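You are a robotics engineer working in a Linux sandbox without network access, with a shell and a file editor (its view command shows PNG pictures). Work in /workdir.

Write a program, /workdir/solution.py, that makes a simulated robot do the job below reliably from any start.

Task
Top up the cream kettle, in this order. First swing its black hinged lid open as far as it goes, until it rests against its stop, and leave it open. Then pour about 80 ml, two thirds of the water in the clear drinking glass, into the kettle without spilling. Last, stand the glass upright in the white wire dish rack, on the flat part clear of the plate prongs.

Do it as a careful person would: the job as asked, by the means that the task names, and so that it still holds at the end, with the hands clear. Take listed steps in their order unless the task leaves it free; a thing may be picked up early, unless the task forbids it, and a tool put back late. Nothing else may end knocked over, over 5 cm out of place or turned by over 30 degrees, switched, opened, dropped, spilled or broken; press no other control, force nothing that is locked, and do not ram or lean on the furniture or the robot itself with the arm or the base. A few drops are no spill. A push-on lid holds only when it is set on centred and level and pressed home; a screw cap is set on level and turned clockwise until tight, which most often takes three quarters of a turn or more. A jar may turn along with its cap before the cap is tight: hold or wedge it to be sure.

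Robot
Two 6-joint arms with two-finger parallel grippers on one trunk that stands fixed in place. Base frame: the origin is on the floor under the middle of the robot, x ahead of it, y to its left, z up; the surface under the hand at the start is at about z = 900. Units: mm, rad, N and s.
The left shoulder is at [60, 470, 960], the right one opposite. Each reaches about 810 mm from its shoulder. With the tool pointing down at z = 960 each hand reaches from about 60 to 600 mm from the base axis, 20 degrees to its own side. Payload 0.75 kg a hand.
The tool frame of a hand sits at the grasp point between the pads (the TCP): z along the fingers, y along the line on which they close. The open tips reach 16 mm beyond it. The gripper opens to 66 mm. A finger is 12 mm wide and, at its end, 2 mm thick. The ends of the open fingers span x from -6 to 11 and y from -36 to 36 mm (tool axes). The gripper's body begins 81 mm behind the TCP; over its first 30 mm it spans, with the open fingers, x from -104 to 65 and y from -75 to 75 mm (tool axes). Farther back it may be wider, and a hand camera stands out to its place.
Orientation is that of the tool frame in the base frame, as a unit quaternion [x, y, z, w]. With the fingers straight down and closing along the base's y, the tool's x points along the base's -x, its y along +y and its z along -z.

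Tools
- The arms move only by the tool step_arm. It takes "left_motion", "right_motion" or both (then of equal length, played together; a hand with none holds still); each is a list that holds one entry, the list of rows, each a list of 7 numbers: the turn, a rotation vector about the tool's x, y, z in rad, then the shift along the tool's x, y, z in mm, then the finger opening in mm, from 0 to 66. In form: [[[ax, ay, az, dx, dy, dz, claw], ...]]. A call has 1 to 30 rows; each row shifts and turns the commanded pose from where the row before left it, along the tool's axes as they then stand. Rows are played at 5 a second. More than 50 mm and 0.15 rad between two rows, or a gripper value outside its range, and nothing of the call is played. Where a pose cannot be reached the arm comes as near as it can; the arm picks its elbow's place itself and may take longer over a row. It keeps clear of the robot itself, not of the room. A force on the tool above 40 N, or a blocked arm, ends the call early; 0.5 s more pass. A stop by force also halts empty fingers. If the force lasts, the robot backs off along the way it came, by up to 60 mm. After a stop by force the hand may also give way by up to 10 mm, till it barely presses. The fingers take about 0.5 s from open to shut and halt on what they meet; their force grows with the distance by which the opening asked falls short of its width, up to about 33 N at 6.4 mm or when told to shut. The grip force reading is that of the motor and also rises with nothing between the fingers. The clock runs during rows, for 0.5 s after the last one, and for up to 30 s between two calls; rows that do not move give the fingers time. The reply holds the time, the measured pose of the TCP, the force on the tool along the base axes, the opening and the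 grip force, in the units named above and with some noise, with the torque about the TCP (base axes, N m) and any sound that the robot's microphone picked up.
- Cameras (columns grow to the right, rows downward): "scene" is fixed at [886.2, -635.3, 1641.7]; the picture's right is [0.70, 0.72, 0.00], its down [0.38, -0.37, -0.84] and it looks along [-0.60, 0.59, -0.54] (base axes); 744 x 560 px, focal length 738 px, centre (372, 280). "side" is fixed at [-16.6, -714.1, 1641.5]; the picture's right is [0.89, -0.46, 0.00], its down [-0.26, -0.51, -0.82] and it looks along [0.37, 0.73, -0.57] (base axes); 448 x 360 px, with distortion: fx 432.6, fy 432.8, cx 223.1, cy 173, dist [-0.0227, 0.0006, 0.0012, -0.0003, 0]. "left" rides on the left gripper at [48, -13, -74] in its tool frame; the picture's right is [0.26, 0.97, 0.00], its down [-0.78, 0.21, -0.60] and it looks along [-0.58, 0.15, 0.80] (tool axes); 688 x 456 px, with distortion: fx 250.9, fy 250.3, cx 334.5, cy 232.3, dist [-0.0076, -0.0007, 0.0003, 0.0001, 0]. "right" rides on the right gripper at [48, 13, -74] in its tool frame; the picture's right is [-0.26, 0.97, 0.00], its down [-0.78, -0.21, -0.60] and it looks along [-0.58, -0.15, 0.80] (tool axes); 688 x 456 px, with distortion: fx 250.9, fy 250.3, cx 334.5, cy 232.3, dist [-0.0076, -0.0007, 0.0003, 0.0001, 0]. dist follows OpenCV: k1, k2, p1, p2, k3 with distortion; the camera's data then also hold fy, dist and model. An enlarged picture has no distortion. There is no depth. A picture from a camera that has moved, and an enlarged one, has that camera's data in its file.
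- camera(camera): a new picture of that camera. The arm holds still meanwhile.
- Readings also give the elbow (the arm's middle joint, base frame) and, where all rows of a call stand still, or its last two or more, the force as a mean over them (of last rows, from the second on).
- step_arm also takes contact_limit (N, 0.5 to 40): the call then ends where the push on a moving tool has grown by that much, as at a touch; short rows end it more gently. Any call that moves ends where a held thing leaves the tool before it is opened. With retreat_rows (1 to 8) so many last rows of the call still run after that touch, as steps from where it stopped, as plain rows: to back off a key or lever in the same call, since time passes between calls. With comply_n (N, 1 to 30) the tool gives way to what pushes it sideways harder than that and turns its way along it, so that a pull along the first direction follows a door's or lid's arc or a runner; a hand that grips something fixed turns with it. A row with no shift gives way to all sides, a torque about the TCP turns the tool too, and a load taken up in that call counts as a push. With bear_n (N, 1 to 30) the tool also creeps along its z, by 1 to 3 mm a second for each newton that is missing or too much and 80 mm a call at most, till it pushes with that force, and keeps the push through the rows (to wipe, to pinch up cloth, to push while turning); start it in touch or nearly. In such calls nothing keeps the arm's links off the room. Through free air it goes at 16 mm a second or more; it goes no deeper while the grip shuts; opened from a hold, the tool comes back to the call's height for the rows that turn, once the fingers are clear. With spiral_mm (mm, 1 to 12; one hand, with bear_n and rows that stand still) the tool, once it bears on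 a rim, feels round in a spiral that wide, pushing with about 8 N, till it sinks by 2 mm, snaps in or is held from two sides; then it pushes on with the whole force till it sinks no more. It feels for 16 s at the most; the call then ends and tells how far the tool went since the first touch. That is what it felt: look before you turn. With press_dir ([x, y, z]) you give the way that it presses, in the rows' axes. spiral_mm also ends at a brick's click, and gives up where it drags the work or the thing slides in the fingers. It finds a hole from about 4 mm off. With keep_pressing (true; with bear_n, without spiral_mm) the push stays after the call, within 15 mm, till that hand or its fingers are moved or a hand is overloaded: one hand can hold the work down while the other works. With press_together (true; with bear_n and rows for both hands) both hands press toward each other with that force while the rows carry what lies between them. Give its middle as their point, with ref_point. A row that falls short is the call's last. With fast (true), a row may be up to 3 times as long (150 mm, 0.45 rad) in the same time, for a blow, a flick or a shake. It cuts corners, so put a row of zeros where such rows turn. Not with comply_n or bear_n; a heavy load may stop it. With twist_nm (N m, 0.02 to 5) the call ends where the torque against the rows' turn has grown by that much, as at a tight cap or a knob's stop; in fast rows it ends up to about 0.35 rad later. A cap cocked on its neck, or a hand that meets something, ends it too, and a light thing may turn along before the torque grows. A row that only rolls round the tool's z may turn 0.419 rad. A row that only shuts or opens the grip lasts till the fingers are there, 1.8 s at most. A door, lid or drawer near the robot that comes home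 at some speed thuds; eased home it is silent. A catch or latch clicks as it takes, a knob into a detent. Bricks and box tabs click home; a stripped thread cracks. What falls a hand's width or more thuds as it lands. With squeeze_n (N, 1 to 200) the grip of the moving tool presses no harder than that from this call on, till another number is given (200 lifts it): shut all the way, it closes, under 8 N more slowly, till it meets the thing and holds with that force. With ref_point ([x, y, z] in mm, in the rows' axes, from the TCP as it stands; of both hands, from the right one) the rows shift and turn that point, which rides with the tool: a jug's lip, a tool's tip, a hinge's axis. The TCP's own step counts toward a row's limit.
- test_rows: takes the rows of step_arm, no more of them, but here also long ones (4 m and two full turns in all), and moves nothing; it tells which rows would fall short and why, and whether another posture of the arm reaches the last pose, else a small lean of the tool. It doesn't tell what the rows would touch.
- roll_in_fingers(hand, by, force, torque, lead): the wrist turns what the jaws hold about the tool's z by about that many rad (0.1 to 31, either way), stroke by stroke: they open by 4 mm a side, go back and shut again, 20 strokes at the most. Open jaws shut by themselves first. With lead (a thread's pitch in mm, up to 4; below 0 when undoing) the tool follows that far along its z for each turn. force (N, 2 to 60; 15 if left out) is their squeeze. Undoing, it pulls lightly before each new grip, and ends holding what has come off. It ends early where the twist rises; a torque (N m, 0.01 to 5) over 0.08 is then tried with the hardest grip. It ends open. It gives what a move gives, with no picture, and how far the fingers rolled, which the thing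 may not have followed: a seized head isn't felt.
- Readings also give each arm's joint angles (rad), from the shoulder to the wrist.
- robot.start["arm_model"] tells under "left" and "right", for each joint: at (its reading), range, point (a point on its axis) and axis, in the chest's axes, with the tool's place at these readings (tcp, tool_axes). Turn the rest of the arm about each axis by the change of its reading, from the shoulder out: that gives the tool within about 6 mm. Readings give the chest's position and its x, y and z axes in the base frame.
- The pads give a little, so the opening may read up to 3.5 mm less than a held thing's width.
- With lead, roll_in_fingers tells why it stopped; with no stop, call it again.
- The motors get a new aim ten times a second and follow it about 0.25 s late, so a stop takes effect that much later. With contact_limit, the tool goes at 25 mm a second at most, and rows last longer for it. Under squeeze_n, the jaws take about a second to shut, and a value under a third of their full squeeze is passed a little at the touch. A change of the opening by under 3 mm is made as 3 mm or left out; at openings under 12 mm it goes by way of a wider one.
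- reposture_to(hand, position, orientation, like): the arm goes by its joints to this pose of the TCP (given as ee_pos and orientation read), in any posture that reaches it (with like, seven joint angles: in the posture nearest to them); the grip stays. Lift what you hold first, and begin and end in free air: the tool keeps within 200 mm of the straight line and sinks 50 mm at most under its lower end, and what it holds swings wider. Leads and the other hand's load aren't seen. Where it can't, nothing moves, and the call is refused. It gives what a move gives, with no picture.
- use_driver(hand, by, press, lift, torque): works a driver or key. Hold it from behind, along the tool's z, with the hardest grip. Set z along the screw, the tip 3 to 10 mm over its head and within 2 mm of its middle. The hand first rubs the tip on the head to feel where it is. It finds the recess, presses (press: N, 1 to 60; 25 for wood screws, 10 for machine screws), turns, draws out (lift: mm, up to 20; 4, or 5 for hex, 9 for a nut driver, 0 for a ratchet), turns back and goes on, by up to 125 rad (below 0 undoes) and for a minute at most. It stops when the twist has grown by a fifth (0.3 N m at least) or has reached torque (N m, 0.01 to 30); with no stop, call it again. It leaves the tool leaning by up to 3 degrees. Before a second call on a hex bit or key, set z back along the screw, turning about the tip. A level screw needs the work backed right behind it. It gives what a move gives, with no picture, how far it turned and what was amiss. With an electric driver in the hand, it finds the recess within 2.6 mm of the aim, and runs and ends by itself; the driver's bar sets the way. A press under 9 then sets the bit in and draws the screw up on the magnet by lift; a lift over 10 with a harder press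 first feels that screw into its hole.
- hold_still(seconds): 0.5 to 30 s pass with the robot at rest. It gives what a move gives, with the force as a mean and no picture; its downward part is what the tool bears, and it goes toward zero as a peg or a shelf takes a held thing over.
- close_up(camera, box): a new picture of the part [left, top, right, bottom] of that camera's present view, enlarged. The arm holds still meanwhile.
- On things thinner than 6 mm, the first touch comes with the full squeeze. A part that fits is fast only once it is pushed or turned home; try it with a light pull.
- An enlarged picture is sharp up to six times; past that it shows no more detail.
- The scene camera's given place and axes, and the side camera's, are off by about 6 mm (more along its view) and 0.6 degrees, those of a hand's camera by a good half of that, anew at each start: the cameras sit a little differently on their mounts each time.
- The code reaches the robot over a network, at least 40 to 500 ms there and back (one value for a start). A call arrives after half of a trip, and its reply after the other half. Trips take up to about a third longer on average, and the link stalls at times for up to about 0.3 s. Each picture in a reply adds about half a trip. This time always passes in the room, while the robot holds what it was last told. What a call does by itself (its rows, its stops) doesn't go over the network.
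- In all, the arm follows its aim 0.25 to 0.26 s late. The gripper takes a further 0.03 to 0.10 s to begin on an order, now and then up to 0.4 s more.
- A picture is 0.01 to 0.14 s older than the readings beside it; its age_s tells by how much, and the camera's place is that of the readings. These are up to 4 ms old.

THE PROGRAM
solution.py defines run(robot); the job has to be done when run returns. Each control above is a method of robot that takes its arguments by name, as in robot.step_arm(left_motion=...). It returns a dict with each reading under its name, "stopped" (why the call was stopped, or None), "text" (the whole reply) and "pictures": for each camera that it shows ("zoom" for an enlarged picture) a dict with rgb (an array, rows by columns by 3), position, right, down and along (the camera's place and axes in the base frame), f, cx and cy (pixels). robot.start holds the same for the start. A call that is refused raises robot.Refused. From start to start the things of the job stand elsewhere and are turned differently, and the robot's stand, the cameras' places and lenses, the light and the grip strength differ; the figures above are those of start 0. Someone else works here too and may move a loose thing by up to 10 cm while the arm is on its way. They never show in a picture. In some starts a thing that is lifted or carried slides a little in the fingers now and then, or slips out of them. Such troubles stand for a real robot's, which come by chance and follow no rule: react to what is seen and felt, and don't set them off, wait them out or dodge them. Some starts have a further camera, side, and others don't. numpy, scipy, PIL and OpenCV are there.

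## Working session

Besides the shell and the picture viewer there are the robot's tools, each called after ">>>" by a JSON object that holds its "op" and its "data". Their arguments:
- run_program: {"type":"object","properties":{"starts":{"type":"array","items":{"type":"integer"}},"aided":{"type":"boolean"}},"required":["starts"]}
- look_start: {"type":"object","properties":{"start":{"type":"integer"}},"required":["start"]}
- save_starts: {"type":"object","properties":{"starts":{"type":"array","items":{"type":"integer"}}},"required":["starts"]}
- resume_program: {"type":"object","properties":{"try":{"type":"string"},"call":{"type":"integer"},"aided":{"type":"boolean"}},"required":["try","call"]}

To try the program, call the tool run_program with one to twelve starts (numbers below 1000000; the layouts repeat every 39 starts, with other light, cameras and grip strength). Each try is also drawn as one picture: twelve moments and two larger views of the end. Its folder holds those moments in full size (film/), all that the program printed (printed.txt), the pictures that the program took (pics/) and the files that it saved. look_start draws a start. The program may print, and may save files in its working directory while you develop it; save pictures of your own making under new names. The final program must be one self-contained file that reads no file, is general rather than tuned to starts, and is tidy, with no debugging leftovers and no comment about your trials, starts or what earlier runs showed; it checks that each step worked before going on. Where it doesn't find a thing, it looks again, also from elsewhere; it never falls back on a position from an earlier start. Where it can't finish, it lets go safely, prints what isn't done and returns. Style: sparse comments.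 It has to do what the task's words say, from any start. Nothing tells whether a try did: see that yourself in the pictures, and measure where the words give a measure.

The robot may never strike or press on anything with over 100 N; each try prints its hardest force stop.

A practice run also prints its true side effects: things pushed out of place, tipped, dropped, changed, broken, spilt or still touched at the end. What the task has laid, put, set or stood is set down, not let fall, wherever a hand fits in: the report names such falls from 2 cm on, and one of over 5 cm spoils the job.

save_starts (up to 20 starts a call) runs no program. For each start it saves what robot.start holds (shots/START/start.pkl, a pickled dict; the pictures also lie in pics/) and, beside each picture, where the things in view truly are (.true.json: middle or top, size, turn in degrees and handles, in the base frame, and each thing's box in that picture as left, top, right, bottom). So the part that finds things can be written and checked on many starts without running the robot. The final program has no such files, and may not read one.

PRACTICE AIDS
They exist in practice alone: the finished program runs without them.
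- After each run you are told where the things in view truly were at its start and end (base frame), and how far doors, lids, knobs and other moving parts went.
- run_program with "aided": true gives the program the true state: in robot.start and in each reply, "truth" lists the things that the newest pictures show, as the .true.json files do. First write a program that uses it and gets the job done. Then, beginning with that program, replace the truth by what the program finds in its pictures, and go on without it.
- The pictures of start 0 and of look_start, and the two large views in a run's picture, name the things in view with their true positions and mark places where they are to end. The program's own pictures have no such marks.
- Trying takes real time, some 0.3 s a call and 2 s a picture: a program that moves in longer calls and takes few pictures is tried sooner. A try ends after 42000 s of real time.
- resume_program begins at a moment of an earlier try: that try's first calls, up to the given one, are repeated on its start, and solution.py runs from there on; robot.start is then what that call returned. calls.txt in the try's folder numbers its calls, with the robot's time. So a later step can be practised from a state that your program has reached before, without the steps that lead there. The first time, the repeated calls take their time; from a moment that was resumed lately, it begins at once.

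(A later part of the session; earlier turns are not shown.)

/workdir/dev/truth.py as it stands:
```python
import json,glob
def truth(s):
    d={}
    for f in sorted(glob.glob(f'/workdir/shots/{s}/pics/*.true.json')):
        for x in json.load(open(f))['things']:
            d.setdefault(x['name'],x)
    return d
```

```bash
cd /workdir && cat src/3_vision.py src/4_find.py
```

```text
# ---------------------------------------------------------------- pictures

def sample(image, u):
    """Image values at pixel positions of any shape."""
    flat = u.reshape(-1, 2).astype(np.float32)
    flat = np.pad(flat, ((0, -len(flat) % 1024), (0, 0))).reshape(-1, 1024, 2)
    values = cv2.remap(image, flat, None, cv2.INTER_LINEAR, borderMode=cv2.BORDER_REPLICATE)
    return values.reshape((-1,) + image.shape[2:])[:u[..., 0].size].reshape(u.shape[:-1] + image.shape[2:])


def camera_pose(picture):
    U, _, V = np.linalg.svd(np.column_stack([picture["right"], picture["down"], picture["along"]]))
    T = shift(picture["position"])
    T[:3, :3] = U @ V
    return T


class View:
    """A picture without distortion, with the joint angles and openings of both arms at its time."""

    def __init__(self, camera, picture, joints, openings):
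        self.camera, self.joints, self.openings = camera, joints, openings
        self.told = camera_pose(picture)
        self.f, self.centre = picture["f"], np.array([picture["cx"], picture["cy"]])
        self.rgb = np.ascontiguousarray(picture["rgb"])
        if picture.get("dist") is not None:
            K = np.array([[self.f, 0, self.centre[0]], [0, self.f, self.centre[1]], [0, 0, 1]])
            lens = K.copy()
            lens[1, 1] = picture.get("fy", self.f)
            self.rgb = cv2.undistort(self.rgb, lens, np.array(picture["dist"], float), None, K)
        self.size = np.array(self.rgb.shape[1::-1])
        grey = self.rgb.astype(np.float32).mean(2)
        self.log = np.log(cv2.GaussianBlur(grey, (0, 0), 0.7) + 0.1 * np.percentile(grey, 75) + 1)
        self.slopes = {}

    def pixels(self, p):
        return self.centre + self.f * p[..., :2] / np.maximum(p[..., 2:], 1)

    def shows(self, p, border=4):
        u = self.pixels(p)
        return (p[..., 2] > 25) & (u > border).all(-1) & (u < self.size - border).all(-1)

    def normals(self, p, along, bright):
        """Pixel positions of marks and their normals, which point to the brighter side."""
        u = self.pixels(p)
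        t = unit(self.pixels(p + along) - u)
        n = np.stack([-t[..., 1], t[..., 0]], -1)
        return u, n * np.where(((self.pixels(p + bright) - u) * n).sum(-1) < 0, -1, 1)[..., None]

    def support(self, poses, m, blur):
        """How well marks lie on lines and edges, for many poses in the camera's frame."""
        if blur not in self.slopes:
            gy, gx = np.gradient(cv2.GaussianBlur(self.log, (0, 0), blur) * blur)
            (hxy, hxx), hyy = np.gradient(gx * blur), np.gradient(gy * blur)[0]
            self.slopes[blur] = np.dstack([gx, gy]), np.dstack([hxx, hxy, hyy])
        scores, kind = [], m[:, 9]
        for T in np.array_split(poses, 1 + len(poses) * len(m) // 200000):
            R = np.swapaxes(T[:, :3, :3], 1, 2)
            p = place(T, m[:, :3])
            u, n = self.normals(p, m[:, 3:6] @ R, m[:, 6:9] @ R)
            step = (sample(self.slopes[blur][0], u) * n).sum(-1)
            bend = (sample(self.slopes[blur][1], u) * vec(n[..., 0] ** 2, 2 * n[..., 0] * n[..., 1], n[..., 1] ** 2)).sum(-1)
            response = np.choose(kind.astype(int), [-bend / 0.04, bend / 0.02, step / 0.12, abs(step) / 0.08])
            scores.append((np.tanh(response) * self.shows(p)).mean(1))
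        return np.concatenate(scores)

    def match(self, m, reach):
        """For marks in the camera's frame: the best fitting pixel within reach, the normal, and a weight."""
        u, n = self.normals(m[:, :3], m[:, 3:6], m[:, 6:9])
        t = np.stack([n[:, 1], -n[:, 0]], -1)[:, None]
        half = m[:, 10:] * self.f / np.maximum(m[:, 2:3], 1) / 2
        s = np.arange(-reach, reach + 0.1, 0.5)

        def profile(offset):
            at = u[:, None] + (s + offset)[..., None] * n[:, None]
            return sample(self.log, np.stack([at - 1.5 * t, at, at + 1.5 * t])).mean(0)

        middle = (profile(0.4 * half) + profile(-0.4 * half)) / 2
        a, b = profile(half + 1.3), profile(-half - 1.3)
        high, low = np.maximum(a, b), np.minimum(a, b)
        response = np.choose(m[:, 9:10].astype(int), [middle - 0.7 * high - 0.3 * low, 0.7 * low + 0.3 * high - middle,
                                                      a - b, high - low])
        best = (np.minimum(response, 0.2 + 0.2 * response) * np.exp(-0.5 * (s / reach) ** 2)).argmax(1)
        best, rows = np.clip(best, 1, len(s) - 2), np.arange(len(m))
        before, peak, after = (response[rows, best + k] for k in (-1, 0, 1))
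        offset = s[best] + 0.5 * np.clip(0.5 * (before - after) / np.minimum(before - 2 * peak + after, -1e-6), -1, 1)
        return u + offset[:, None] * n, n, np.clip((peak - 0.025) / 0.08, 0, 1)


# ---------------------------------------------------------------- what is known of the room and the robot

SPREADS = {"left": np.r_[rad([0.9, 0.5, 0.5, 3, 1.6, 2.3]), 5, 5, 4], "left lens": np.r_[rad([0.35] * 3), 4, 4, 4],
           "scene": np.r_[rad([0.5] * 3), 6, 6, 10], "jitter": np.r_[rad([0.08] * 3), 0.4, 0.4, 0.4],
           "kettle": np.array([15, 15, rad(10)]), "lid": np.array([1e-4]), "glass": np.array([15.0, 15]),
           "rack": np.array([15, 15, rad(2)]), "held": np.r_[rad([0.7, 2, 0.01]), 1.5, 0.5, 2]}
SPREADS.update({"right": SPREADS["left"], "right lens": SPREADS["left lens"], "side": SPREADS["scene"]})
SLOT = {name: slice(end - len(SPREADS[name]), end)
        for name, end in zip(SPREADS, np.cumsum([len(s) for s in SPREADS.values()]))}
ROUGHNESS = {"body": 0.7, "kettle": 0.7, "lid": 1.0, "glass": 0.4, "held": 0.4, "rack": 0.3, "fingers": 0.2}


class World:
    """Mean and covariance of the arms' and cameras' errors and of the things' places."""

    def __init__(self):
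        spread = np.concatenate(list(SPREADS.values()))
        self.x, self.P = np.zeros(len(spread)), np.diag(spread ** 2)
        self.known = set()
        self.hand, self.grip = None, None  # who holds the glass, and its pose in that tool's frame
        self.floor = COUNTER  # what the glass stands on

    def __getitem__(self, name):
        return self.x[SLOT[name]]

    def copy(self):
        return deepcopy(self)

    def reset(self, name, value=0.0, spread=None):
        k = SLOT[name]
        self.x[k], self.P[k], self.P[:, k] = value, 0, 0
        self.P[k, k] = np.diag(np.square(SPREADS[name] if spread is None else spread))
        self.known.add(name)

    def loosen(self, name, spread):
        self.P[SLOT[name], SLOT[name]] += np.diag(np.square(spread))

    def tool(self, side, q, x=None):
        """True tool pose at these joint readings."""
        e = (self.x if x is None else x)[..., SLOT[side]]
        return shift(e[..., 6:]) @ forward(side, q + e[..., :6])

    def joints(self, side, T):
        """The joint readings at which the tool truly has the pose T."""
        return inverse(side, shift(-self[side][6:]) @ T) - self[side][:6]

    def balls(self, side, q, opening, load=None):
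        centres, radii = arm_balls(side, q + self[side][:6], opening, load)
        return centres + self[side][6:], radii

    def load(self, x=None):
        """Pose of the held glass in the tool frame; it shifts about the point where it is gripped."""
        if self.grip is None:
            return None
        centre = shift(inv(self.grip)[2, 3] * EZ)
        return self.grip @ centre @ twist((self.x if x is None else x)[..., SLOT["held"]]) @ inv(centre)

    def pose(self, name, view=None, x=None):
        x = self.x if x is None else x
        if name == "fingers":
            return self.tool(view.camera, view.joints[view.camera], x)
        if name == "held":
            return self.tool(self.hand, view.joints[self.hand], x) @ self.load(x)
        if name == "lid":
            return self.pose("kettle", view, x) @ lid_pose(x[..., SLOT["lid"]][..., 0])
        v = x[..., SLOT[name if name in SLOT else "kettle"]]
        return shift(vec(v[..., 0], v[..., 1], self.floor if name == "glass" else COUNTER)) @ spin(2, v[..., 2] if v.shape[-1] > 2 else 0)

    def eye(self, view, x=None):
        """True pose of the camera."""
        x = self.x if x is None else x
        side = view.camera
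        if side not in SHOULDER:
            return view.told @ twist(x[..., SLOT[side]])
        q = view.joints[side]
        return self.tool(side, q, x) @ inv(forward(side, q)) @ view.told @ twist(x[..., SLOT[side + " lens"]])

    def relative(self, view, names, x):
        """Poses of things in the camera's frame."""
        eye = inv(self.eye(view, x))
        shaken = twist(x[..., SLOT["jitter"]]) @ eye
        on_hand = {"fingers"} | ({"held"} if view.camera == self.hand else set())
        return np.stack([(eye if name in on_hand else shaken) @ self.pose(name, view, x) for name in names], -3)

    def hidden(self, view, points, name):
        """Which points are behind the kettle, an arm or the camera's own fingers."""
        camera = self.eye(view)
        eye = camera[:3, 3]
        rays, length = unit(eye - points), norm(eye - points)
        hidden = np.zeros(len(points), bool)
        if "kettle" in self.known:
            steps = np.arange(6, 600, 7.0)
            p = place(inv(self.pose("kettle")), points[:, None] + steps[:, None] * rays[:, None])
            inside = (norm(p[..., :2]) < np.interp(p[..., 2], KETTLE_Z, KETTLE_R) - 2) & (p[..., 2] < KETTLE_TOP)
            if name != "lid":
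                inside |= lid_distance(p, self["lid"][0]) < (3 if name in ("glass", "held", "rack") else 0)
            hidden |= (inside & (steps < length[:, None])).any(1)
        for side in SHOULDER:
            if side == view.camera:
                hidden |= self.behind_fingers(view, camera, points)
                continue
            centres, radii = self.balls(side, view.joints[side], view.openings[side])
            offset = centres - points[:, None]
            depth = (offset * rays[:, None]).sum(-1)
            hidden |= ((depth > 0) & (depth < length[:, None]) & (norm(offset) ** 2 - depth ** 2 < radii ** 2)).any(1)
        return hidden

    def behind_fingers(self, view, camera, points):
        mask = np.zeros(view.log.shape, np.uint8)
        T = inv(camera) @ self.pose("fingers", view)
        for hull in both_fingers(FINGER_HULL, view.openings[view.camera]):
            p = place(T, np.linspace(hull[:, None], hull[None], 8).reshape(-1, 3))
            cv2.fillConvexPoly(mask, cv2.convexHull(view.pixels(p[p[:, 2] > 4]).astype(np.int32)), 1)
        return sample(cv2.dilate(mask, np.ones((9, 9), np.uint8)), view.pixels(place(inv(camera), points))) > 0

    def visible_marks(self, view, name):
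        """The marks of a thing that this picture should show, in the thing's own frame."""
        T, camera = self.pose(name, view), self.eye(view)
        eye = (inv(T) @ camera)[:3, 3]
        if name == "fingers":
            return finger_marks(view.openings[view.camera])
        if name == "rack":
            m = RACK_MARKS
        elif name == "body":
            m = kettle_body_marks(eye)
        elif name == "kettle":
            m = np.vstack([kettle_body_marks(eye), handle_marks(eye)])
        elif name == "ends":
            m = np.vstack([handle_marks(eye), spout_marks()])
        elif name == "lid":
            m = lid_marks(eye, self["lid"][0] > 0.15)
        else:
            m = glass_marks(eye)
        m = m[view.shows(place(inv(camera) @ T, m[:, :3]))]
        return m[~self.hidden(view, place(T, m[:, :3]), name)] if len(m) else m

    def fitted(self, view, names, tries=6):
        """A copy that has taken in the picture, with the share of each thing's marks that lie on their edges."""
        result = self.copy()
        result.reset("jitter")
        fit = Fit(result, view, names)
        if not fit.names:
            return result, {}
        guesses = fit.guesses(tries) if tries else [(np.zeros(len(self.x)), 7)]
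        best = max((fit.refine(z, reach) for z, reach in guesses), key=lambda r: r[0])
        _, z, shares, information = fit.refine(best[1], 3)
        result.x = fit.x + fit.L @ z
        result.P = fit.L @ inv(information) @ fit.L.T
        return result, shares


class Fit:
    """Fits things to one picture; z counts in standard deviations from what was known before."""

    def __init__(self, world, view, names):
        self.world, self.view, self.wanted = world, view, names
        self.x = world.x.copy()
        values, axes = np.linalg.eigh(world.P / np.outer(*[np.sqrt(np.diag(world.P))] * 2))
        self.L = np.sqrt(np.diag(world.P))[:, None] * axes * np.sqrt(np.maximum(values, 1e-12))
        self.linearise(np.zeros(len(self.x)))

    def linearise(self, z):
        self.world.x = x = self.x + self.L @ z
        seen = {name: self.world.visible_marks(self.view, name) for name in self.wanted}
        self.names = [name for name in self.wanted if len(seen[name]) >= 12]
        self.marks = [seen[name] for name in self.names]
        if self.names:
            T = self.world.relative(self.view, self.names, np.vstack([x, x + 1e-3 * self.L.T]))
            turn = untwist(T[1:] @ inv(T[0]))[..., :3]
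            self.J = np.concatenate([turn, T[1:, :, :3, 3] - T[0, :, :3, 3]], -1).transpose(1, 2, 0) / 1e-3

    def seen(self, z):
        """All marks in the camera's frame, and how their pixels move with z."""
        poses = self.world.relative(self.view, self.names, self.x + self.L @ z)
        parts, slopes = [moved(T, m) for T, m in zip(poses, self.marks)], []
        for T, m, J in zip(poses, parts, self.J):
            p = m[:, :3]
            dp = np.cross(J[:3].T, (p - T[:3, 3])[:, None]) + J[3:].T
            depth = np.maximum(p[:, 2], 25)[:, None, None]
            slopes.append(self.view.f / depth * (dp[..., :2] - dp[..., 2:] * p[:, None, :2] / depth))
        return np.vstack(parts), np.vstack(slopes)

    def guesses(self, count):
        """Starting points from a coarse search along the least certain directions."""
        zero = np.zeros(len(self.x))
        _, G = self.seen(zero)
        _, size, axes = np.linalg.svd(G.transpose(0, 2, 1).reshape(-1, len(zero)) / np.sqrt(len(G)), full_matrices=False)
        size = size[:4][size[:4] > 1.5]
        if not len(size):
            return [(zero, 5)]
        step = 3.0
        while np.prod(2 * np.ceil(2.8 * size / step) + 1) > 12000:
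            step *= 1.15
        ranges = [np.arange(-np.ceil(2.8 * s / step), np.ceil(2.8 * s / step) + 1) * step / s for s in size]
        z = grid(*ranges) @ axes[:len(size)]
        poses = self.world.relative(self.view, self.names, self.x + z @ self.L.T)
        thin = 1 + len(G) // 220
        score = sum(self.view.support(poses[:, k], m[::thin], round(0.5 * step, 1)) * len(m) / len(G)
                    for k, m in enumerate(self.marks)) - 0.002 * norm(z) ** 2
        return [(z[i], 1.5 * step) for i in peaks(score.reshape([len(r) for r in ranges]), count)] + [(zero, 8)]

    def refine(self, z, reach):
        names = self.names
        self.linearise(z)
        if not self.names:
            self.linearise(0 * z)
            return -np.inf, 0 * z, dict.fromkeys(names, 0.0), np.eye(len(z))
        owner = np.repeat(np.arange(len(self.names)), [len(m) for m in self.marks])
        rough = np.array([ROUGHNESS[name] for name in self.names])[owner]
        for reach in np.geomspace(reach, 3, 6 if reach > 3 else 3):
            m, G = self.seen(z)
            sigma = np.hypot(0.5, rough * self.view.f / np.maximum(m[:, 2], 25))
            found, n, weight = self.view.match(m, np.ceil(max(reach, 2 * np.median(sigma))))
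            weight = weight * self.view.shows(m[:, :3])
            A = (G * n[:, None]).sum(-1)
            gap = ((found - self.view.pixels(m[:, :3])) * n).sum(1) + A @ z
            for scale in (reach / 2, reach / 3, reach / 4):
                w = weight / (1 + ((gap - A @ z) / np.maximum(scale, sigma)) ** 2) ** 2 / (2 * sigma) ** 2
                information = np.eye(len(z)) + (A.T * w) @ A
                z = np.linalg.solve(information, (A.T * w) @ gap)
        good = weight * np.exp(-0.5 * ((gap - A @ z) / (1.2 * sigma)) ** 2)
        shares = {name: good[owner == k].mean() for k, name in enumerate(self.names)}
        return (good - 0.2).sum() - 0.5 * z @ z, z, shares, information


def peaks(score, count):
    """Flat indices of the highest local maxima."""
    top = np.flatnonzero(score == maximum_filter(score, 3))
    return top[np.argsort(-score.flat[top])[:count]]


# ---------------------------------------------------------------- finding things

ENOUGH = {"body": 0.4, "kettle": 0.36, "lid": 0.45, "glass": 0.33, "held": 0.25, "rack": 0.35, "fingers": 0.45}


def likely_spots(world, view, name, turn, count):
    """The places on the counter where the picture looks most like the thing."""
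    camera = world.eye(view)
    eye, by_hand = camera[:3, 3], view.camera in SHOULDER
    step = {"body": 7, "rack": 5, "glass": 3}[name]
    xs, ys = np.arange(200, 900, step), np.arange(-600, 700, step)
    spots = vec(*grid(xs, ys).T, COUNTER)
    p = place(inv(camera), spots + 100 * EZ)
    seen = view.shows(p, -60 if name == "rack" else 8) & (norm(p) < (800 if by_hand else 1800))
    if name != "rack" and "rack" in world.known:
        seen &= rack_distance(place(inv(world.pose("rack")), spots)) > 5
    if not seen.any():
        return []
    typical = np.array([350 if by_hand else 900, 0, eye[2] - COUNTER])
    if name == "rack":
        m = RACK_MARKS[::3]
    else:
        m = kettle_body_marks(typical)[::2] if name == "body" else glass_marks(typical)[:100:3]
        turn = bearing(eye - spots[seen])
    score = np.full(len(spots), -1.0)
    blur = round(max(1, 0.45 * step * view.f / np.median(p[seen, 2])), 1)
    score[seen] = view.support(inv(camera) @ shift(spots[seen]) @ spin(2, turn), m, blur)
    return [spots[i] for i in peaks(score.reshape(len(xs), len(ys)), count) if seen[i]]


def located(world, views, name, turn=0.0):
    """A copy of the world with the thing where the pictures together show it best, or None."""
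    slot = "kettle" if name == "body" else name
    trials = []
    for view in views:
        found = []
        for spot in likely_spots(world, view, name, turn, 8 if name == "rack" else 4):
            trial = world.copy()
            trial.reset(slot, [*spot[:2], turn][:len(SPREADS[slot])], [40, 40, 0.05][:len(SPREADS[slot])])
            trial, shares = trial.fitted(view, [name], 0)
            found.append((shares.get(name, 0), view, trial))
        trials += sorted(found, key=lambda t: -t[0])[:2]
    best, best_score = None, 0.12
    for share, source, trial in trials:
        score = share - ENOUGH[name]
        for view in views if score > 0 else []:
            if view is not source:
                both, shares = trial.fitted(view, [name])
                extra = shares.get(name, ENOUGH[name]) - ENOUGH[name]
                score, trial = score + extra, both if extra > 0 else trial
        if score > best_score:
            best, best_score = trial, score
    return best


def best_angle(world, views, slot, angles, names):
    """The value of the kettle's or the lid's angle that suits the pictures best."""
    trial, scores = world.copy(), np.zeros(len(angles))
    for (k, angle), view, name in itertools.product(enumerate(angles), views, names):
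        trial[slot][-1] = angle
        m, T = trial.visible_marks(view, name), trial.relative(view, [name], trial.x)
        if len(m):
            blur = np.clip(np.round(4 * view.f / norm(T[0, :3, 3] + 150 * T[0, :3, 2])) / 2, 1.5, 5)
            scores[k] += view.support(T, m, blur)[0] * (len(m) if slot == "kettle" else min(len(m), 20))
    return angles[scores.argmax()]


def water_level(world, view):
    """Height of the water in the standing glass, and how clearly its bluish surface shows there."""
    T = world.relative(view, ["glass"], world.x)[0]
    rgb = np.log(cv2.GaussianBlur(view.rgb.astype(np.float32), (0, 0), max(0.7, 0.4 * view.f / T[2, 3])) + 8)
    blue = (rgb[..., 1] + rgb[..., 2]) / 2 - rgb[..., 0]
    levels, around = np.arange(GLASS_FLOOR + 3, GLASS_H - 8, 0.25)[:, None], rad(np.arange(0, 360, 4))
    inside, beyond = (sample(blue, view.pixels(place(T, vec(r * np.cos(around), r * np.sin(around), levels))))
                      for r in (bore(levels) - 1.8, bore(levels) + 1.8))
    score = np.tanh((inside - beyond) / 0.06).mean(1)
    return levels[score.argmax(), 0], score.max()


def bare_spots(world, views):
    """Places round the glass where some picture shows nothing but the counter."""
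    centre = world.pose("glass")[:3, 3]
    spots = centre + vec(*grid(np.arange(-175, 176, 35), np.arange(-280, 141, 35)).T, 0)
    disc = vec(*grid(np.arange(-51, 52, 3), np.arange(-51, 52, 3)).T, 0)
    disc, bare = disc[norm(disc) < 52], np.zeros(len(spots), bool)
    for view in views:
        camera = inv(world.eye(view))
        smooth = cv2.GaussianBlur(view.log, (0, 0), 1.5)
        near = place(camera, centre + 1.6 * disc)
        if view.shows(near).mean() > 0.5:
            shade = np.median(sample(smooth, view.pixels(near))[view.shows(near)])
            p = place(camera, spots[:, None] + disc)
            slope = sample(np.hypot(*np.gradient(smooth)), view.pixels(p))
            bare |= (view.shows(p) & (slope < 0.025) & (abs(sample(smooth, view.pixels(p)) - shade) < 0.4)).all(1)
    return [centre, *spots[bare]]
```

```bash
cd /workdir && cat src/5_plan.py src/6_rig.py
```

```text
# ---------------------------------------------------------------- planning

OPEN, KNOB_GAP = 66.0, 50.0
EVERYTHING = ("counter", "kettle", "lid", "glass", "rack")


def all_but(*names):
    return [name for name in EVERYTHING if name not in names]


def clearance(world, side, q, opening, things=EVERYTHING, load=None, swing=None, first=0):
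    """Least distance between the arm and the things; with `swing`, the fingertips hold the lid at those angles."""
    centres, radii = world.balls(side, q, opening, load)
    first = first if swing is None else 6
    centres, radii = centres[..., first:, :], radii[first:]
    gap = centres[..., 2] - COUNTER if "counter" in things else np.inf
    for name, distance in (("kettle", kettle_distance), ("glass", glass_distance), ("rack", rack_distance)):
        if name in things and name in world.known:
            gap = np.minimum(gap, distance(place(inv(world.pose(name)), centres)))
    if "lid" in things and "kettle" in world.known:
        p = place(inv(world.pose("kettle")), centres)
        gap = np.minimum(gap, lid_distance(p, world["lid"][0]) if swing is None else lid_distance(p, swing[:, None], False) + 12)
    return (gap - radii).min(-1)


def ease(q):
    """How far paths of joint angles stay from the joints' ends and from sudden wrist turns, in rad."""
    return np.minimum(joint_room(q).min(-1), 1.2 - abs(np.diff(q, axis=-2)).max((-1, -2), initial=0))


def ranked(q, cost, room, wanted, count=6):
    """Costs and indices of the paths that the arm can follow without touching anything, best first."""
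    cost = np.where(ease(q) > 0, cost + 40 * np.clip(0.25 - ease(q), 0, None), np.inf)
    order, found = np.argsort(cost)[:np.isfinite(cost).sum()], []
    for k in range(0, len(order), 50):
        batch = order[k:k + 50]
        if len(found) >= count and cost[batch[0]] > found[count - 1][0]:
            break
        gap = room(batch)
        total = cost[batch] + 40 * np.clip(1 - gap / wanted, 0, None) ** 2
        found = sorted(found + list(zip(total[gap > 0], batch[gap > 0])))
    return found[:count]


def between(a, b, n):
    """Poses on the straight way from a to b."""
    t = np.linspace(0, 1, n)[:, None]
    T = a @ twist(t * untwist(inv(a) @ b) * [1, 1, 1, 0, 0, 0])
    T[:, :3, 3] = a[:3, 3] + t * (b[:3, 3] - a[:3, 3])
    return T


def chain(corners, n, join=np.linspace):
    return np.concatenate([join(a, b, n) for a, b in zip(corners, corners[1:])])


def arms_apart(world, side, q, opening, other_q, other_opening):
    a, a_radii = world.balls(side, q, opening)
    b, b_radii = world.balls(OTHER[side], other_q, other_opening)
    squares = (a * a).sum(-1)[..., None] + (b * b).sum(-1)[..., None, :] - 2 * a @ np.swapaxes(b, -1, -2)
    return (np.sqrt(abs(squares)) - a_radii[:, None] - b_radii).min((-1, -2))


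def plan_route(world, side, start, goal, opening, load, other):
    """Joint path between two postures: by the joints with an empty hand, upright and straight with the glass."""
    if load is None:
        back = -np.eye(6)[1]
        q = np.array([chain([start, start + a * back, goal + b * back, goal], 10)
                      for a, b in grid([0, 0.15, 0.3, 0.5, 0.8], [0, 0.15, 0.3, 0.5, 0.8])])
    else:
        a, b = world.tool(side, start), world.tool(side, goal)
        inward = [unit((SHOULDER[side] - T[:3, 3]) * [1, 1, 0]) for T in (a, b)]
        paths = []
        for rise, pull_a, pull_b, turn in grid([0, 40, 90], [0, 70], [0, 70, 140], [0, 0.5, 1]):
            top = max(a[2, 3], b[2, 3]) + rise
            c, d = (shift((top - T[2, 3]) * EZ + pull * way) @ T for T, pull, way in zip((a, b), (pull_a, pull_b), inward))
            mid = between(c, d, 3)[1]
            mid[:3, :3] = between(c, d, 3)[int(2 * turn), :3, :3]
            paths.append(chain([a, c, mid, d, b], 10, between))
        q = world.joints(side, np.array(paths))

    def free(q):
        return np.minimum(clearance(world, side, q, opening, load=load), arms_apart(world, side, q, opening, other.q, other.opening))

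    # The ends may lie close to something; in between the path has to keep its distance.
    ends = free(np.array([start, goal]))
    tips = forward(side, q)[..., :3, 3]
    allowed = np.minimum(*[gap + 0.2 * norm(tips - tips[:, [k]]) for gap, k in zip(ends - 3, (0, -1))])

    def room(i):
        return (free(q[i]) + np.clip(30 - allowed[i], 0, None)).min(-1) - 15

    cost = abs(np.diff(q, axis=1)).sum(1) @ [2, 2, 2, 0.5, 0.5, 0.5]
    best = ranked(q, cost, room, 20)
    return q[best[0][1]] if best else None


def plan_lookout(world, side, start, point, distance, pitch, roll):
    """A posture near `start` from which the hand's camera sees a point, past the kettle."""
    options = grid(rad(np.arange(-90, 91, 15)), rad([-12, 0, 12, 24]), rad([-20, 0, 20]), [0.8, 1, 1.25, 1.5])
    tools = aim(point, bearing(point - SHOULDER[side]) + options[:, 0], pitch + options[:, 1], roll + options[:, 2])
    tools = tools @ shift(-distance * options[:, 3:] * EZ)
    q = world.joints(side, tools)[:, None]
    cost = abs(options[:, :3]) @ [1, 6, 3] + 8 * abs(options[:, 3] - 1) + 0.3 * abs(q[:, 0] - start).sum(1)
    if "kettle" in world.known and norm((point - world.pose("kettle")[:3, 3])[:2]) > 60:
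        p = place(inv(world.pose("kettle")), np.linspace(point, place(tools, np.array([[48, 0, -74.0]]))[:, 0], 20))
        cost += np.clip(45 - np.minimum(kettle_distance(p), lid_distance(p, world["lid"][0])).min(0), 0, None)
    best = ranked(q, cost, lambda i: np.minimum(clearance(world, side, q[i, 0], OPEN) - 25, tools[i, 2, 3] - COUNTER - 170), 30)
    return q[best[0][1], 0] if best else None


def knob_path(world, grip, share, angles):
    """Tool poses on the knob; the tool turns by a `share` of the lid's angle and the knob pivots by the rest."""
    knob = place(lid_pose(angles), KNOB[None])[..., 0, :]
    return world.pose("kettle") @ shift(knob) @ spin(1, share * np.asarray(angles)) @ grip


def plan_lid(world, side):
    """Costs, grips on the knob and shares of the turn with which this arm can swing the lid open."""
    options = grid(rad(np.arange(0, 360, 10)), rad(np.arange(15, 76, 10)), [0.3, 0.65, 1])
    grips = aim([0, 0, 0], options[:, 0], options[:, 1]) @ shift(-6 * EZ)
    angles = np.linspace(world["lid"][0], LID_OPEN + rad(4), 8)
    swing = knob_path(world, grips[:, None], options[:, 2:], angles)
    q = world.joints(side, np.concatenate([swing[:, :1] @ shift(-90 * EZ), swing, swing[:, -1:] @ shift(-50 * EZ)], 1))
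    cost = 4 * (1 - options[:, 2]) + 3 * abs(options[:, 1] - rad(40)) + 0.5 * abs(np.diff(q, axis=1)).sum((1, 2))
    angles = np.r_[angles[0], angles, angles[-1]]
    best = ranked(q, cost, lambda i: clearance(world, side, q[i], KNOB_GAP, swing=angles).min(-1), 22, 60)
    return [(cost, grips[i], options[i, 2]) for cost, i in best]


def plan_press(world, side):
    """Costs and tool poses, in the kettle's frame, that lay the shut fingers on the rim beside the spout."""
    options = grid([1, -1], rad(np.arange(-120, 11, 10)), rad(np.arange(15, 46, 7.5)))
    rests = aim(SPOUT_RIM * vec(1, options[:, 0], 1), options[:, 0] * options[:, 1], options[:, 2]) @ shift([-11, 0, -3])
    q = world.joints(side, shift(np.array([[70], [35], [0]]) * EZ) @ (world.pose("kettle") @ rests)[:, None])
    tips = place(rests, np.array([[0, 0, 16.0], [8, 0, 16]]))
    cost = (8 * abs(options[:, 2] - rad(22)) + 3 * abs(options[:, 1] + rad(70)) + abs(q[:, 0, 3])
            + np.clip(tips[..., 0].max(1) + 8 - LID_CUT, 0, None))
    best = ranked(q, cost, lambda i: clearance(world, side, q[i], 0, first=12).min(-1), 10, 30)
    return [(cost, rests[i]) for cost, i in best]


def plan_opening(world):
    """The arm for the knob, its grip and share of the turn, and the other hand's rest on the rim."""
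    best = np.inf, None
    for side in SHOULDER:
        swings, rests = plan_lid(world, side), plan_press(world, OTHER[side])
        for (cost, grip, share), (extra, rest) in sorted(itertools.product(swings, rests), key=lambda p: p[0][0] + p[1][0])[:400]:
            if cost + extra > best[0]:
                break
            path = knob_path(world, grip, share, np.linspace(0, LID_OPEN, 4))
            q = world.joints(side, np.concatenate([path[:1] @ shift(-60 * EZ), path]))
            pressing = world.joints(OTHER[side], shift(np.array([[[0]], [[40]]]) * EZ) @ world.pose("kettle") @ rest)
            gap = arms_apart(world, side, q, KNOB_GAP, pressing, 0).min()
            cost += extra + 40 * np.clip(1 - gap / 12, 0, None) ** 2
            if gap > 0 and cost < best[0]:
                best = cost, (side, grip, share, rest)
    return best


def glass_grip(pitch, height):
    """Tool pose on the glass, in the frame of the glass."""
    return aim(np.asarray(height)[..., None] * EZ, 0, pitch) @ shift(3 * EZ)


CARRY_GRIPS = [(0, glass_grip(rad(pitch), height)) for pitch, height in ((25, 58), (38, 75), (50, 90))]


def plan_stand(world, side, spot, grip):
    """Costs and poses of the upright glass at a spot, turned so that this hand can take it there or leave it."""
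    stands = shift(spot) @ spin(2, bearing(spot - SHOULDER[side]) + rad(np.arange(-75, 76, 5)))
    tools = (stands @ grip)[:, None]
    lift = shift(np.linspace(0, 120, 7)[:, None] * EZ) @ tools
    q = world.joints(side, np.concatenate([tools @ shift(np.linspace(-100, -20, 5)[:, None] * EZ), lift], 1))

    def room(i):
        return np.minimum(clearance(world, side, q[i, :6], OPEN, all_but("glass")).min(-1),
                          clearance(world, side, q[i, 5:], OPEN, all_but("glass", "counter"), inv(grip)).min(-1))

    cost = 2 * abs(np.diff(q, axis=1)).sum((1, 2)) + 2 * abs(q[:, 5, 3])
    return [(cost, stands[i]) for cost, i in ranked(q, cost, room, 25)]


def pour_path(world, pour, tilts, onset):
    """Poses of the glass as it tilts over the kettle's rim; water runs from the tilt `onset` on.

    `pour` holds the hand's heading, the direction of the pour and some extra height.
    """
    heading, direction, extra = (np.asarray(v)[..., None] for v in np.moveaxis(pour, -1, 0))
    running = np.clip(tilts, onset - rad(3), rad(72))
    drop = (17 + 38 * np.cos(running)) / np.sin(running)
    back = np.maximum(22, 60 - (drop * np.sin(tilts) - 17) / np.maximum(np.cos(tilts), 0.1)) + 20 * np.clip(1 - tilts / running, 0, 1)
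    lip = world.pose("kettle")[:3, 3] + (KETTLE_TOP + drop + extra)[..., None] * EZ - back[..., None] * compass(direction)
    return shift(lip) @ spin(2, direction) @ spin(1, tilts) @ shift([-RIM_R, 0, -GLASS_H]) @ spin(2, heading - direction)


def plan_pour(world, side, load, onset, last):
    """Costs and parameters of the pours that this arm can make up to the `last` tilt."""
    options = grid(rad(np.arange(-70, 71, 10)), rad(np.r_[-135:-40:15, 45:140:15]), [0, 8, 18, 30, 45])
    heading = bearing(world.pose("kettle")[:3, 3] - SHOULDER[side]) + options[:, 0]
    pours = vec(heading, heading + options[:, 1], options[:, 2])
    q = world.joints(side, pour_path(world, pours, np.linspace(0, last, 9), onset) @ inv(load))
    cost = 0.3 * options[:, 2] + 4 * abs(np.cos(options[:, 1])) + 0.5 * abs(np.diff(q, axis=1)).sum((1, 2)) + abs(q[:, 0, 3])
    best = ranked(q, cost, lambda i: clearance(world, side, q[i], 58, all_but("glass"), load).min(-1) - 4, 14)
    return [(cost, pours[i]) for cost, i in best[:8]]


def rack_path(world, berth, heights):
    """Poses of the glass above a place in the rack, leaning back while it is high.

    `berth` holds x and y in the rack's frame, the hand's heading and the lean.
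    """
    x, y, heading, lean = (np.asarray(v)[..., None] for v in np.moveaxis(berth, -1, 0))
    foot = shift(vec(x, y, RACK_FLOOR + heights) - 0.3 * np.clip(heights - 70, 0, None)[..., None] * compass(heading))
    return world.pose("rack") @ foot @ spin(2, heading) @ spin(1, -lean * np.clip((heights - 40) / 90, 0, 1))


def plan_berth(world, load):
    """Costs and places between two wires of the rack's flat part where the left hand can leave the glass."""
    bays = [(a + b) / 2 for a, b in zip(RACK_WIRES, RACK_WIRES[1:]) if b - a < 35]
    facing = bearing(world.pose("rack")[:3, 3] - SHOULDER["left"]) - world["rack"][2]
    berths = grid([-80, -70, -60], bays, facing + rad(np.arange(-50, 61, 10)), rad([0, 15]))
    tools = rack_path(world, berths, np.linspace(130, 0, 6)) @ inv(load)
    q = world.joints("left", np.concatenate([tools, tools[:, -1:] @ shift(np.array([[-25], [-50]]) * EZ)], 1))
    cost = (0.1 * abs(berths[:, 0] + 75) + 0.01 * abs(berths[:, 1]) + 8 * berths[:, 3]
            + 0.5 * abs(np.diff(q, axis=1)).sum((1, 2)) + abs(q[:, 0, 3]))

    def room(i):
        return np.minimum(clearance(world, "left", q[i], OPEN, all_but("glass")).min(-1),
                          clearance(world, "left", q[i, :4], OPEN, all_but("glass"), load).min(-1) + 6) - 3

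    return [(cost, berths[i]) for cost, i in ranked(q, cost, room, 18)[:8]]


def cheapest(options):
    return min(options, key=lambda option: option[0], default=(np.inf, None))


def grip_options(world, side, purpose):
    """Costs of the grips with which this arm can pour (`purpose` holds the tilts) or fill the rack."""
    if purpose == "rack":
        grips = [glass_grip(rad(pitch), height) for pitch, height in ((45, 90), (50, 90), (55, 90), (42, 95), (48, 95))]
        costs = [cheapest(plan_berth(world, inv(grip)))[0] for grip in grips]
    else:
        grips = [glass_grip(rad(pitch), height) for pitch, height in ((15, 63), (20, 59), (25, 58), (32, 58))]
        costs = [cheapest(plan_pour(world, side, inv(grip), *purpose))[0] for grip in grips]
    return [(cost, grip) for cost, grip in zip(costs, grips) if cost < np.inf]


def plan_take(world, side, spot, grips):
    """Cost, and the grip and the glass's pose, for the best way to take the glass at a spot."""
    return cheapest((cost + extra, (grip, stand)) for cost, grip in grips for extra, stand in plan_stand(world, side, spot, grip)[:1])


def plan_spot(world, spots, users):
    """Cost and place for the glass that suits all `users`, each an arm with its grips; the first spot is preferred."""
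    best = np.inf, None
    for spot in sorted(spots, key=lambda spot: norm(spot - spots[0])):
        cost = 0.01 * norm(spot - spots[0]) + 4 * (spot is not spots[0])
        for side, grips in users:
            if cost < best[0]:
                cost += plan_take(world, side, spot, grips)[0]
        best = cheapest([best, (cost, spot)])
    return best


# ---------------------------------------------------------------- driving the robot

FREE, CARRY, SLOW = 30.0, 20.0, 7.0  # paces in mm a row
SOFTNESS = rad([0, 0.13, 0.09, 0.5, 0.3, 0.4])  # per N m of weight
SLACK, SLACK_UNDER_LOAD = rad([0.13, 0.52, 0.35, 0.12, 0.13, 0.12]), rad([0, 0.06, 0, 0, 0, 0])


class Arm:
    """Readings and command of one arm. Its joints sag and stick, so the command has to lead them."""

    def __init__(self, side, reply):
        self.side, self.claw = side, OPEN
        self.read(reply)
        self.command, self.in_step = self.pose, False
        self.mount = inv(self.pose) @ camera_pose(reply["pictures"][side])
        self.home = self.q
        self.trim, self.payload = np.zeros(6), 0.0

    def read(self, reply):
        self.position, self.orientation = reply[self.side + "_ee_pos"], reply[self.side + "_orientation"]
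        self.angles, self.opening = reply[self.side + "_joint angles"], reply[self.side + "_gripper_width"]
        self.pose = shift(self.position)
        self.pose[:3, :3] = Rotation.from_quat(self.orientation).as_matrix()
        self.q = inverse(self.side, self.pose)

    def lead(self, q, push=0.0):
        """The command that brings the joints to q when they move in the directions `push`."""
        elbow, wrist, tool = links(self.side, q + np.vstack([np.zeros(6), 1e-3 * np.eye(6)]))
        hand = place(tool, np.array([[-10, 0, -120.0]]))[:, 0]
        energy = 9.8 * (elbow + 0.9 * wrist + 1.1 * hand + self.payload * tool[:, :3, 3])[:, 2]
        torque = energy[0] - energy[1:]
        return forward(self.side, q + self.trim - SOFTNESS * torque + push * (SLACK + SLACK_UNDER_LOAD * abs(torque)))


class Rig:
    """The robot together with what is known of its surroundings."""

    def __init__(self, robot):
        self.robot, self.world = robot, World()
        self.arms = {side: Arm(side, robot.start) for side in SHOULDER}

    def read(self, reply):
        for arm in self.arms.values():
            arm.read(reply)
        return reply

    def tool(self, side):
        return self.world.tool(side, self.arms[side].q)

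    def load(self, side):
        return self.world.load() if self.world.hand == side else None

    def play(self, side, commands):
        arm, rows = self.arms[side], []
        for command in commands:
            step = untwist(inv(arm.command) @ command)
            way = between(arm.command, command, 2 + int(max(norm(step[:3]) / 0.14, norm(step[3:]) / 45)))
            rows += [[*map(float, row), arm.claw] for row in untwist(inv(way[:-1]) @ way[1:])]
            arm.command = command
        for k in range(0, len(rows), 30):
            reply = self.read(self.robot.step_arm(**{side + "_motion": [rows[k:k + 30]]}))
            if reply["stopped"]:
                arm.command, arm.in_step = arm.pose, False
                raise Trouble(f"the {side} arm was stopped ({reply['stopped']})")

    def go(self, side, path, pace, learn=True):
        """Follow joint angles, starting and ending softly."""
        arm = self.arms[side]
        path = np.vstack([arm.q, path])
        poses = forward(side, path)
        steps = untwist(inv(poses[:-1]) @ poses[1:])
        length = np.r_[0, np.cumsum(np.maximum(norm(steps[:, 3:]), 260 * norm(steps[:, :3])) + 1e-6)]
        parts = int(np.ceil(1.5 * length[-1] / pace / 26))
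        t = np.linspace(0, 1, 2 + int(1.5 * length[-1] / pace / parts))[1:]
        last, push = path[0], np.zeros(6)
        for k in range(parts):
            commands = []
            for q in vec(*[np.interp((k + t * t * (3 - 2 * t)) / parts * length[-1], length, c) for c in path.T]):
                last, push = q, np.clip(push + (q - last) / rad(0.15), -1, 1)
                commands.append(arm.lead(q, push))
            self.play(side, commands + commands[-1:] * 2 * (k == parts - 1))
        if self.miss(side, last) > 35:
            arm.command, arm.in_step = arm.pose, False
            raise Trouble(f"the {side} arm did not get where it was sent")
        if learn:
            arm.trim = np.clip(0.7 * arm.trim + 0.6 * (last - arm.q) if length[-1] > 40 else arm.trim + 0.7 * (last - arm.q), -0.03, 0.03)

    def miss(self, side, q):
        error = untwist(inv(self.arms[side].pose) @ forward(side, q))
        return max(norm(error[3:]), 150 * norm(error[:3]))

    def glide(self, side, poses, pace, learn=True):
        """Move the tool straight from one true pose to the next."""
        self.go(side, self.world.joints(side, chain([self.tool(side), *poses], 5, between)[1:]), pace, learn)

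    def settle(self, side, pose, within=1.2):
        q = self.world.joints(side, pose)
        for _ in range(5):
            if self.miss(side, q) > within:
                self.go(side, q, SLOW)

    def travel(self, side, goal):
        """Go to a posture through free air."""
        arm = self.arms[side]
        if not arm.in_step:
            arm.command = arm.pose
            self.read(self.robot.reposture_to(hand=side, position=arm.position, orientation=arm.orientation, like=arm.angles))
            arm.in_step = True
        route = plan_route(self.world, side, arm.q, goal, arm.opening, self.load(side), self.arms[OTHER[side]])
        if route is None:
            raise Trouble(f"no free way for the {side} arm")
        self.go(side, route, FREE if self.world.hand != side else CARRY)

    def relax(self, side):
        """Stop pushing."""
        self.play(side, [self.arms[side].lead(self.arms[side].q)] * 2)

    def grip(self, side, claw):
        arm = self.arms[side]
        arm.claw = claw
        self.play(side, [arm.command] * 5)
        return arm.opening

    def view(self, camera, picture):
        joints = {side: arm.q for side, arm in self.arms.items()}
        if camera in self.arms:
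            joints[camera] = inverse(camera, camera_pose(picture) @ inv(self.arms[camera].mount))
        return View(camera, picture, joints, {side: arm.opening for side, arm in self.arms.items()})

    def shoot(self, camera, point=None, radius=None):
        """A new view, enlarged round a point if one is given."""
        if point is None:
            return self.view(camera, self.robot.camera(camera=camera)["pictures"][camera])
        whole = dict(self.robot.start["pictures"][camera])
        size = np.array(whole["rgb"].shape[1::-1])
        if camera in self.arms:
            eye = self.tool(camera) @ self.arms[camera].mount @ twist(self.world[camera + " lens"])
        else:
            eye = camera_pose(whole) @ twist(self.world[camera])
        p = place(inv(eye), np.array([point]))[0]
        half = size * np.clip(whole["f"] * radius / max(p[2], 1) / size[1], 1 / 12, 1 / 2)
        middle = np.clip([whole["cx"], whole["cy"]] + whole["f"] * p[:2] / max(p[2], 1), half, size - half)
        box = [int(round(v)) for v in (*(middle - half), *(middle + half))]
        return self.view(camera, self.robot.close_up(camera=camera, box=box)["pictures"]["zoom"])
```

```bash
cd /workdir && cat dev/spy.py; echo ------; cat dev/x4.py; echo -----; cat dev/p.py; echo ----; cat dev/lev.py; echo ---; cat dev/S.py; ls; ls dev runs
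```

```text
# ---- development logging
import pickle,time,traceback
np.set_printoptions(precision=1,suppress=True,linewidth=200)
VIEWS=[];LOG=[];OUT=open('log.txt','w')
class Spy:
    def __init__(s,robot): s.r=robot; s.start=robot.start; s.Refused=robot.Refused; s.truth={t['name']:t for t in robot.start.get('truth') or []}; s.n=0; s.calls=0; s.t=0
    def __getattr__(s,k):
        def f(**kw):
            r=getattr(s.r,k)(**kw); s.truth.update({t['name']:t for t in r.get('truth') or []}); s.calls+=1; s.t=r.get('time_s',s.t)
            if k in('camera','close_up'): s.n+=1
            elif r['stopped'] or 'short' in r['text']: log('REPLY',r['stopped'],r['text'][:400].replace('\n',' | '))
            return r
        return f
SPY=None
def log(*a): print(f'[{SPY.calls:3d} {SPY.t:4.0f}]',*[f'{x:.2f}' if isinstance(x,float) else x for x in a],file=OUT,flush=True)
def state(job):
    t=SPY.truth; w=job.world; o=[]
    if 'kettle' in t and 'kettle lid' in t:
        k=t['kettle']; a=rad(k['yaw']); o+=['K',(w['kettle'][:2]-(np.array(k['centre'][:2])-31*np.array([np.cos(a),np.sin(a)]))).round(),round(np.degrees(wrap(w['kettle'][2]-a))),'lid',t['kettle lid']['now'],round(np.degrees(w['lid'][0]))]
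    if 'drinking glass' in t:
        g=t['drinking glass']
        if w.hand: G=job.tool(w.hand)@w.load(); o+=['H',job.middle('held')-g['centre'],'tilt',g['tilt'],round(np.degrees(np.arccos(G[2,2])),1),np.degrees(w['held'][:2]),w['held'][3:]]
        else: o+=['G',w['glass']-g['centre'][:2],g['centre'],g['tilt']]
    return o
def traced(owner,name,show=lambda r:r):
    f=getattr(owner,name) if owner else globals()[name]
    def g(*a,**k):
        t=time.process_time()
        try: r=f(*a,**k)
        except Trouble as e: log(name,'TROUBLE',e); raise
        log(name,*[x for x in a if isinstance(x,(str,int,float))],'->',show(r),f'cpu {time.process_time()-t:.0f}',*(state(a[0]) if owner and name not in('observe',) else [])); return r
    if owner: setattr(owner,name,g)
    else: globals()[name]=g
for n in 'find study_kettle read_lid lid_is_open swing_lid pull_knob press_on water take lift drop_hold check_hold set_down fetch pour rack_glass grip'.split(): traced(Job,n)
traced(None,'water_level',lambda r:np.round(r,2).tolist()); traced(None,'bare_spots',len); traced(None,'located',lambda r:r is not None); traced(None,'plan_spot'); traced(None,'plan_opening',lambda r:(round(r[0]),r[1] and r[1][0],r[1] and r[1][2]))
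traced(None,'grip_options',lambda r:[round(c) for c,_ in r])
_shoot=Rig.shoot
def shoot(self,*a):
    v=_shoot(self,*a); v.n=SPY.n; v.zoom=len(a)>1; return v
Rig.shoot=shoot
_obs=Job.observe; _fit=World.fitted
def observe(self,view,names=THINGS):
    before=self.world.copy().__dict__; got=[]
    def fitted(w,*a):
        r=_fit(w,*a); got.append(r[1]); return r
    World.fitted=fitted
    try: r=_obs(self,view,names)
    finally: World.fitted=_fit
    n=getattr(view,'n',0); tag=traceback.extract_stack()[-2].name
    if n: VIEWS.append((n,tag,view.camera,view.joints,view.openings,before,dict(SPY.truth)))
    log('  see',n,view.camera+'*'*getattr(view,'zoom',0),tag,*[f'{k} {x:.2f}'+('' if k in r else '!') for k,x in (got[0] if got else {}).items()]); return r
Job.observe=observe
_run=run
def run(robot):
    global SPY
    SPY=Spy(robot); t=time.process_time()
    try: _run(SPY)
    finally: pickle.dump((LOG,VIEWS),open('log.pkl','wb')); log('cpu',time.process_time()-t)
------
def work(self):
    Job.study_kettle=lambda s,v:None
    for side in self.arms: self.observe(self.view(side, self.robot.start["pictures"][side]), ["fingers"])
    self.find("rack","kettle","glass")
    lv=lambda: np.round([water_level(self.world,v) for v in self.inspect_glass('left')],2).tolist()
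    a=lv(); self.take('left',[(0,glass_grip(rad(22),58))])
    k=int(SPY.truth['drinking glass']['yaw']); T=TILT
    best=None
    for h in rad(np.arange(-60,61,10)):
        for d in (90,-90):
            t=rad(np.linspace(0,T,12)); G=shift([430,300,1120])@spin(2,h+rad(d))@spin(1,t)@shift([0,0,-56])@spin(2,-rad(d))
            q=self.world.joints('left',G@inv(self.world.load()))
            if best is None or ease(q)>best[0]: best=ease(q),G
    P=best[1]@inv(self.world.load())
    self.travel('left',self.world.joints('left',P[0])); self.glide('left',P[1:7],CARRY); self.glide('left',P[7:],8); self.settle('left',P[-1]); self.robot.hold_still(seconds=4)
    self.shoot('scene',self.middle('held'),100)
    tl=np.degrees(np.arccos((self.tool('left')@self.world.load())[2,2])),SPY.truth['drinking glass']['tilt']
    self.glide('left',P[::-1][1:],CARRY); self.set_down('left')
    print('LEVEL',a,'tilt',np.round(tl,1),lv() if T<90 else '')
Job.work=work
-----
# usage: p.py run cols width n n n...   (n = picture number in order, from 1)
import sys,glob; from mont import mont
fs=[f for f in sorted(glob.glob(f'/workdir/runs/{sys.argv[1]}/pics/*.png')) if '/000_' not in f]
mont([fs[int(n)-1] for n in sys.argv[4:]],'/workdir/dev/v.png',int(sys.argv[2]),int(sys.argv[3]))
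----
from S import *
def views(run):
    LOG,V=pickle.load(open(f'/workdir/runs/{run}/log.pkl','rb'))
    fs=[f[:-4] for f in sorted(glob.glob(f'/workdir/runs/{run}/pics/*.png')) if '/000_' not in f]
    for n,tag,cam,j,o,wd,tr in V:
        w=World(); w.__dict__.update(wd); yield n,tag,View(cam,loadpic(fs[n-1]),j,o),w,tr
if __name__=='__main__':
  ims=[]
  for n,tag,v,w,tr in views('006_start0'):
    if tag=='level':
        w.loosen('glass',[2,2]); w,sh=w.fitted(v,['glass']); print(sh,w['glass'],tr['drinking glass']['centre'])
        T=w.relative(v,['glass'],w.x)[0]; eye=inv(T)[:3,3]; a=bearing(eye)
        # unwrap: silhouette plane through the axis
        r,z=np.meshgrid(np.arange(-40,40,.125),np.arange(135,-20,-.125))
        P=vec(-r*np.sin(a),r*np.cos(a),z); im=sample(v.rgb,v.pixels(place(T,P))).copy()
        im=(255*(im/255)**.7).astype(np.uint8)
        for zz in range(0,120,10):
            y=int((135-zz)*8); cv2.line(im,(0,y),(30,y),(255,0,0)); cv2.putText(im,str(zz),(32,y+4),0,.4,(255,0,0))
        for zz in np.arange(0,112,2):
            for s in (1,-1): cv2.circle(im,(int((40+s*np.interp(zz,GLASS_Z,GLASS_R))*8),int((135-zz)*8)),1,(255,0,0),-1)
        ims.append(im); print(np.degrees(np.arctan2(eye[2]-56,norm(eye[:2]))))
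  mont(ims,'/workdir/dev/v.png',2)
---
import glob,pickle,json,time,sys
sys.path.insert(0,'/workdir/dev')
for _f in sorted(glob.glob('/workdir/src/*.py')): exec(compile(open(_f).read(),_f,'exec'))
from truth import truth
from mont import mont
np.set_printoptions(precision=2,suppress=True,linewidth=170)
def ee(r,s):
    T=shift(r[s+'_ee_pos']); T[:3,:3]=Rotation.from_quat(r[s+'_orientation']).as_matrix(); return T
def myq(side,r): return inverse(side,ee(r,side))
def sview(st,cam,pic=None): return View(cam,pic or st['pictures'][cam],{s:myq(s,st) for s in SHOULDER},{s:st[s+'_gripper_width'] for s in SHOULDER})
def start(s): return pickle.load(open(f'/workdir/shots/{s}/start.pkl','rb'))
def loadpic(f):
    p=json.load(open(f+'.json')); p['rgb']=cv2.imread(f+'.png')[:,:,::-1].copy(); return p
def overlay(w,v,names,k=1,gamma=.75):
    im=cv2.resize((255*(v.rgb/255)**gamma).astype(np.uint8),None,fx=k,fy=k,interpolation=cv2.INTER_CUBIC)
    for n in names:
        m=w.visible_marks(v,n); T=w.relative(v,[n],w.x)[0]
        for u in (v.pixels(place(T,m[:,:3]))+.5)*k-.5:
            if abs(u).max()<5000: cv2.circle(im,(int(round(u[0])),int(round(u[1]))),1,(255,0,0) if n!='lid' else (0,255,0),-1)
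    return im
def trueworld(s):
    t=truth(s); a=rad(t['kettle']['yaw']); c=np.array(t['kettle lid']['centre'][:2])-3*np.array([np.cos(a),np.sin(a)])
    r=t['rack']['top'] if 'rack' in t else [595,t['mug']['centre'][1]+635,0]
    return dict(kettle=np.r_[c,a],glass=np.array(t['drinking glass']['centre'][:2]),rack=np.array([r[0]+83,r[1],0]))
def tworld(s):
    w=World()
    for k,v in trueworld(s).items(): w.reset(k,v)
    return w
ckpt
dev
pics
runs
shots
solution.py
src
start0
dev:
S.py
a.txt
b.txt
e1.py
e2.py
e3.py
err.pkl
err.py
errfit.py
fingercal.py
fit0.py
io_.py
kcal.py
kin.py
lag.py
lag2.py
lag3.py
lev.py
lib.py
m0.png
m12.png
m18.png
m24.png
m30.png
m36.png
m6.png
mont.py
p.py
rackcal.py
rect.py
sceneE.pkl
spy.py
t.py
tf.py
truth.py
v.png
x1.py
x2.py
x3.py
x4.py

runs:
003_start0
004_start12
004_start14
004_start3
004_start7
005_start7
006_start0
007_start0
007_start21
007_start7
008_start1
008_start2
008_start5
008_start8
009_start1
009_start2
009_start5
010_start0
010_start21
011_start0
012_start0
012_start13
012_start2
012_start9
```

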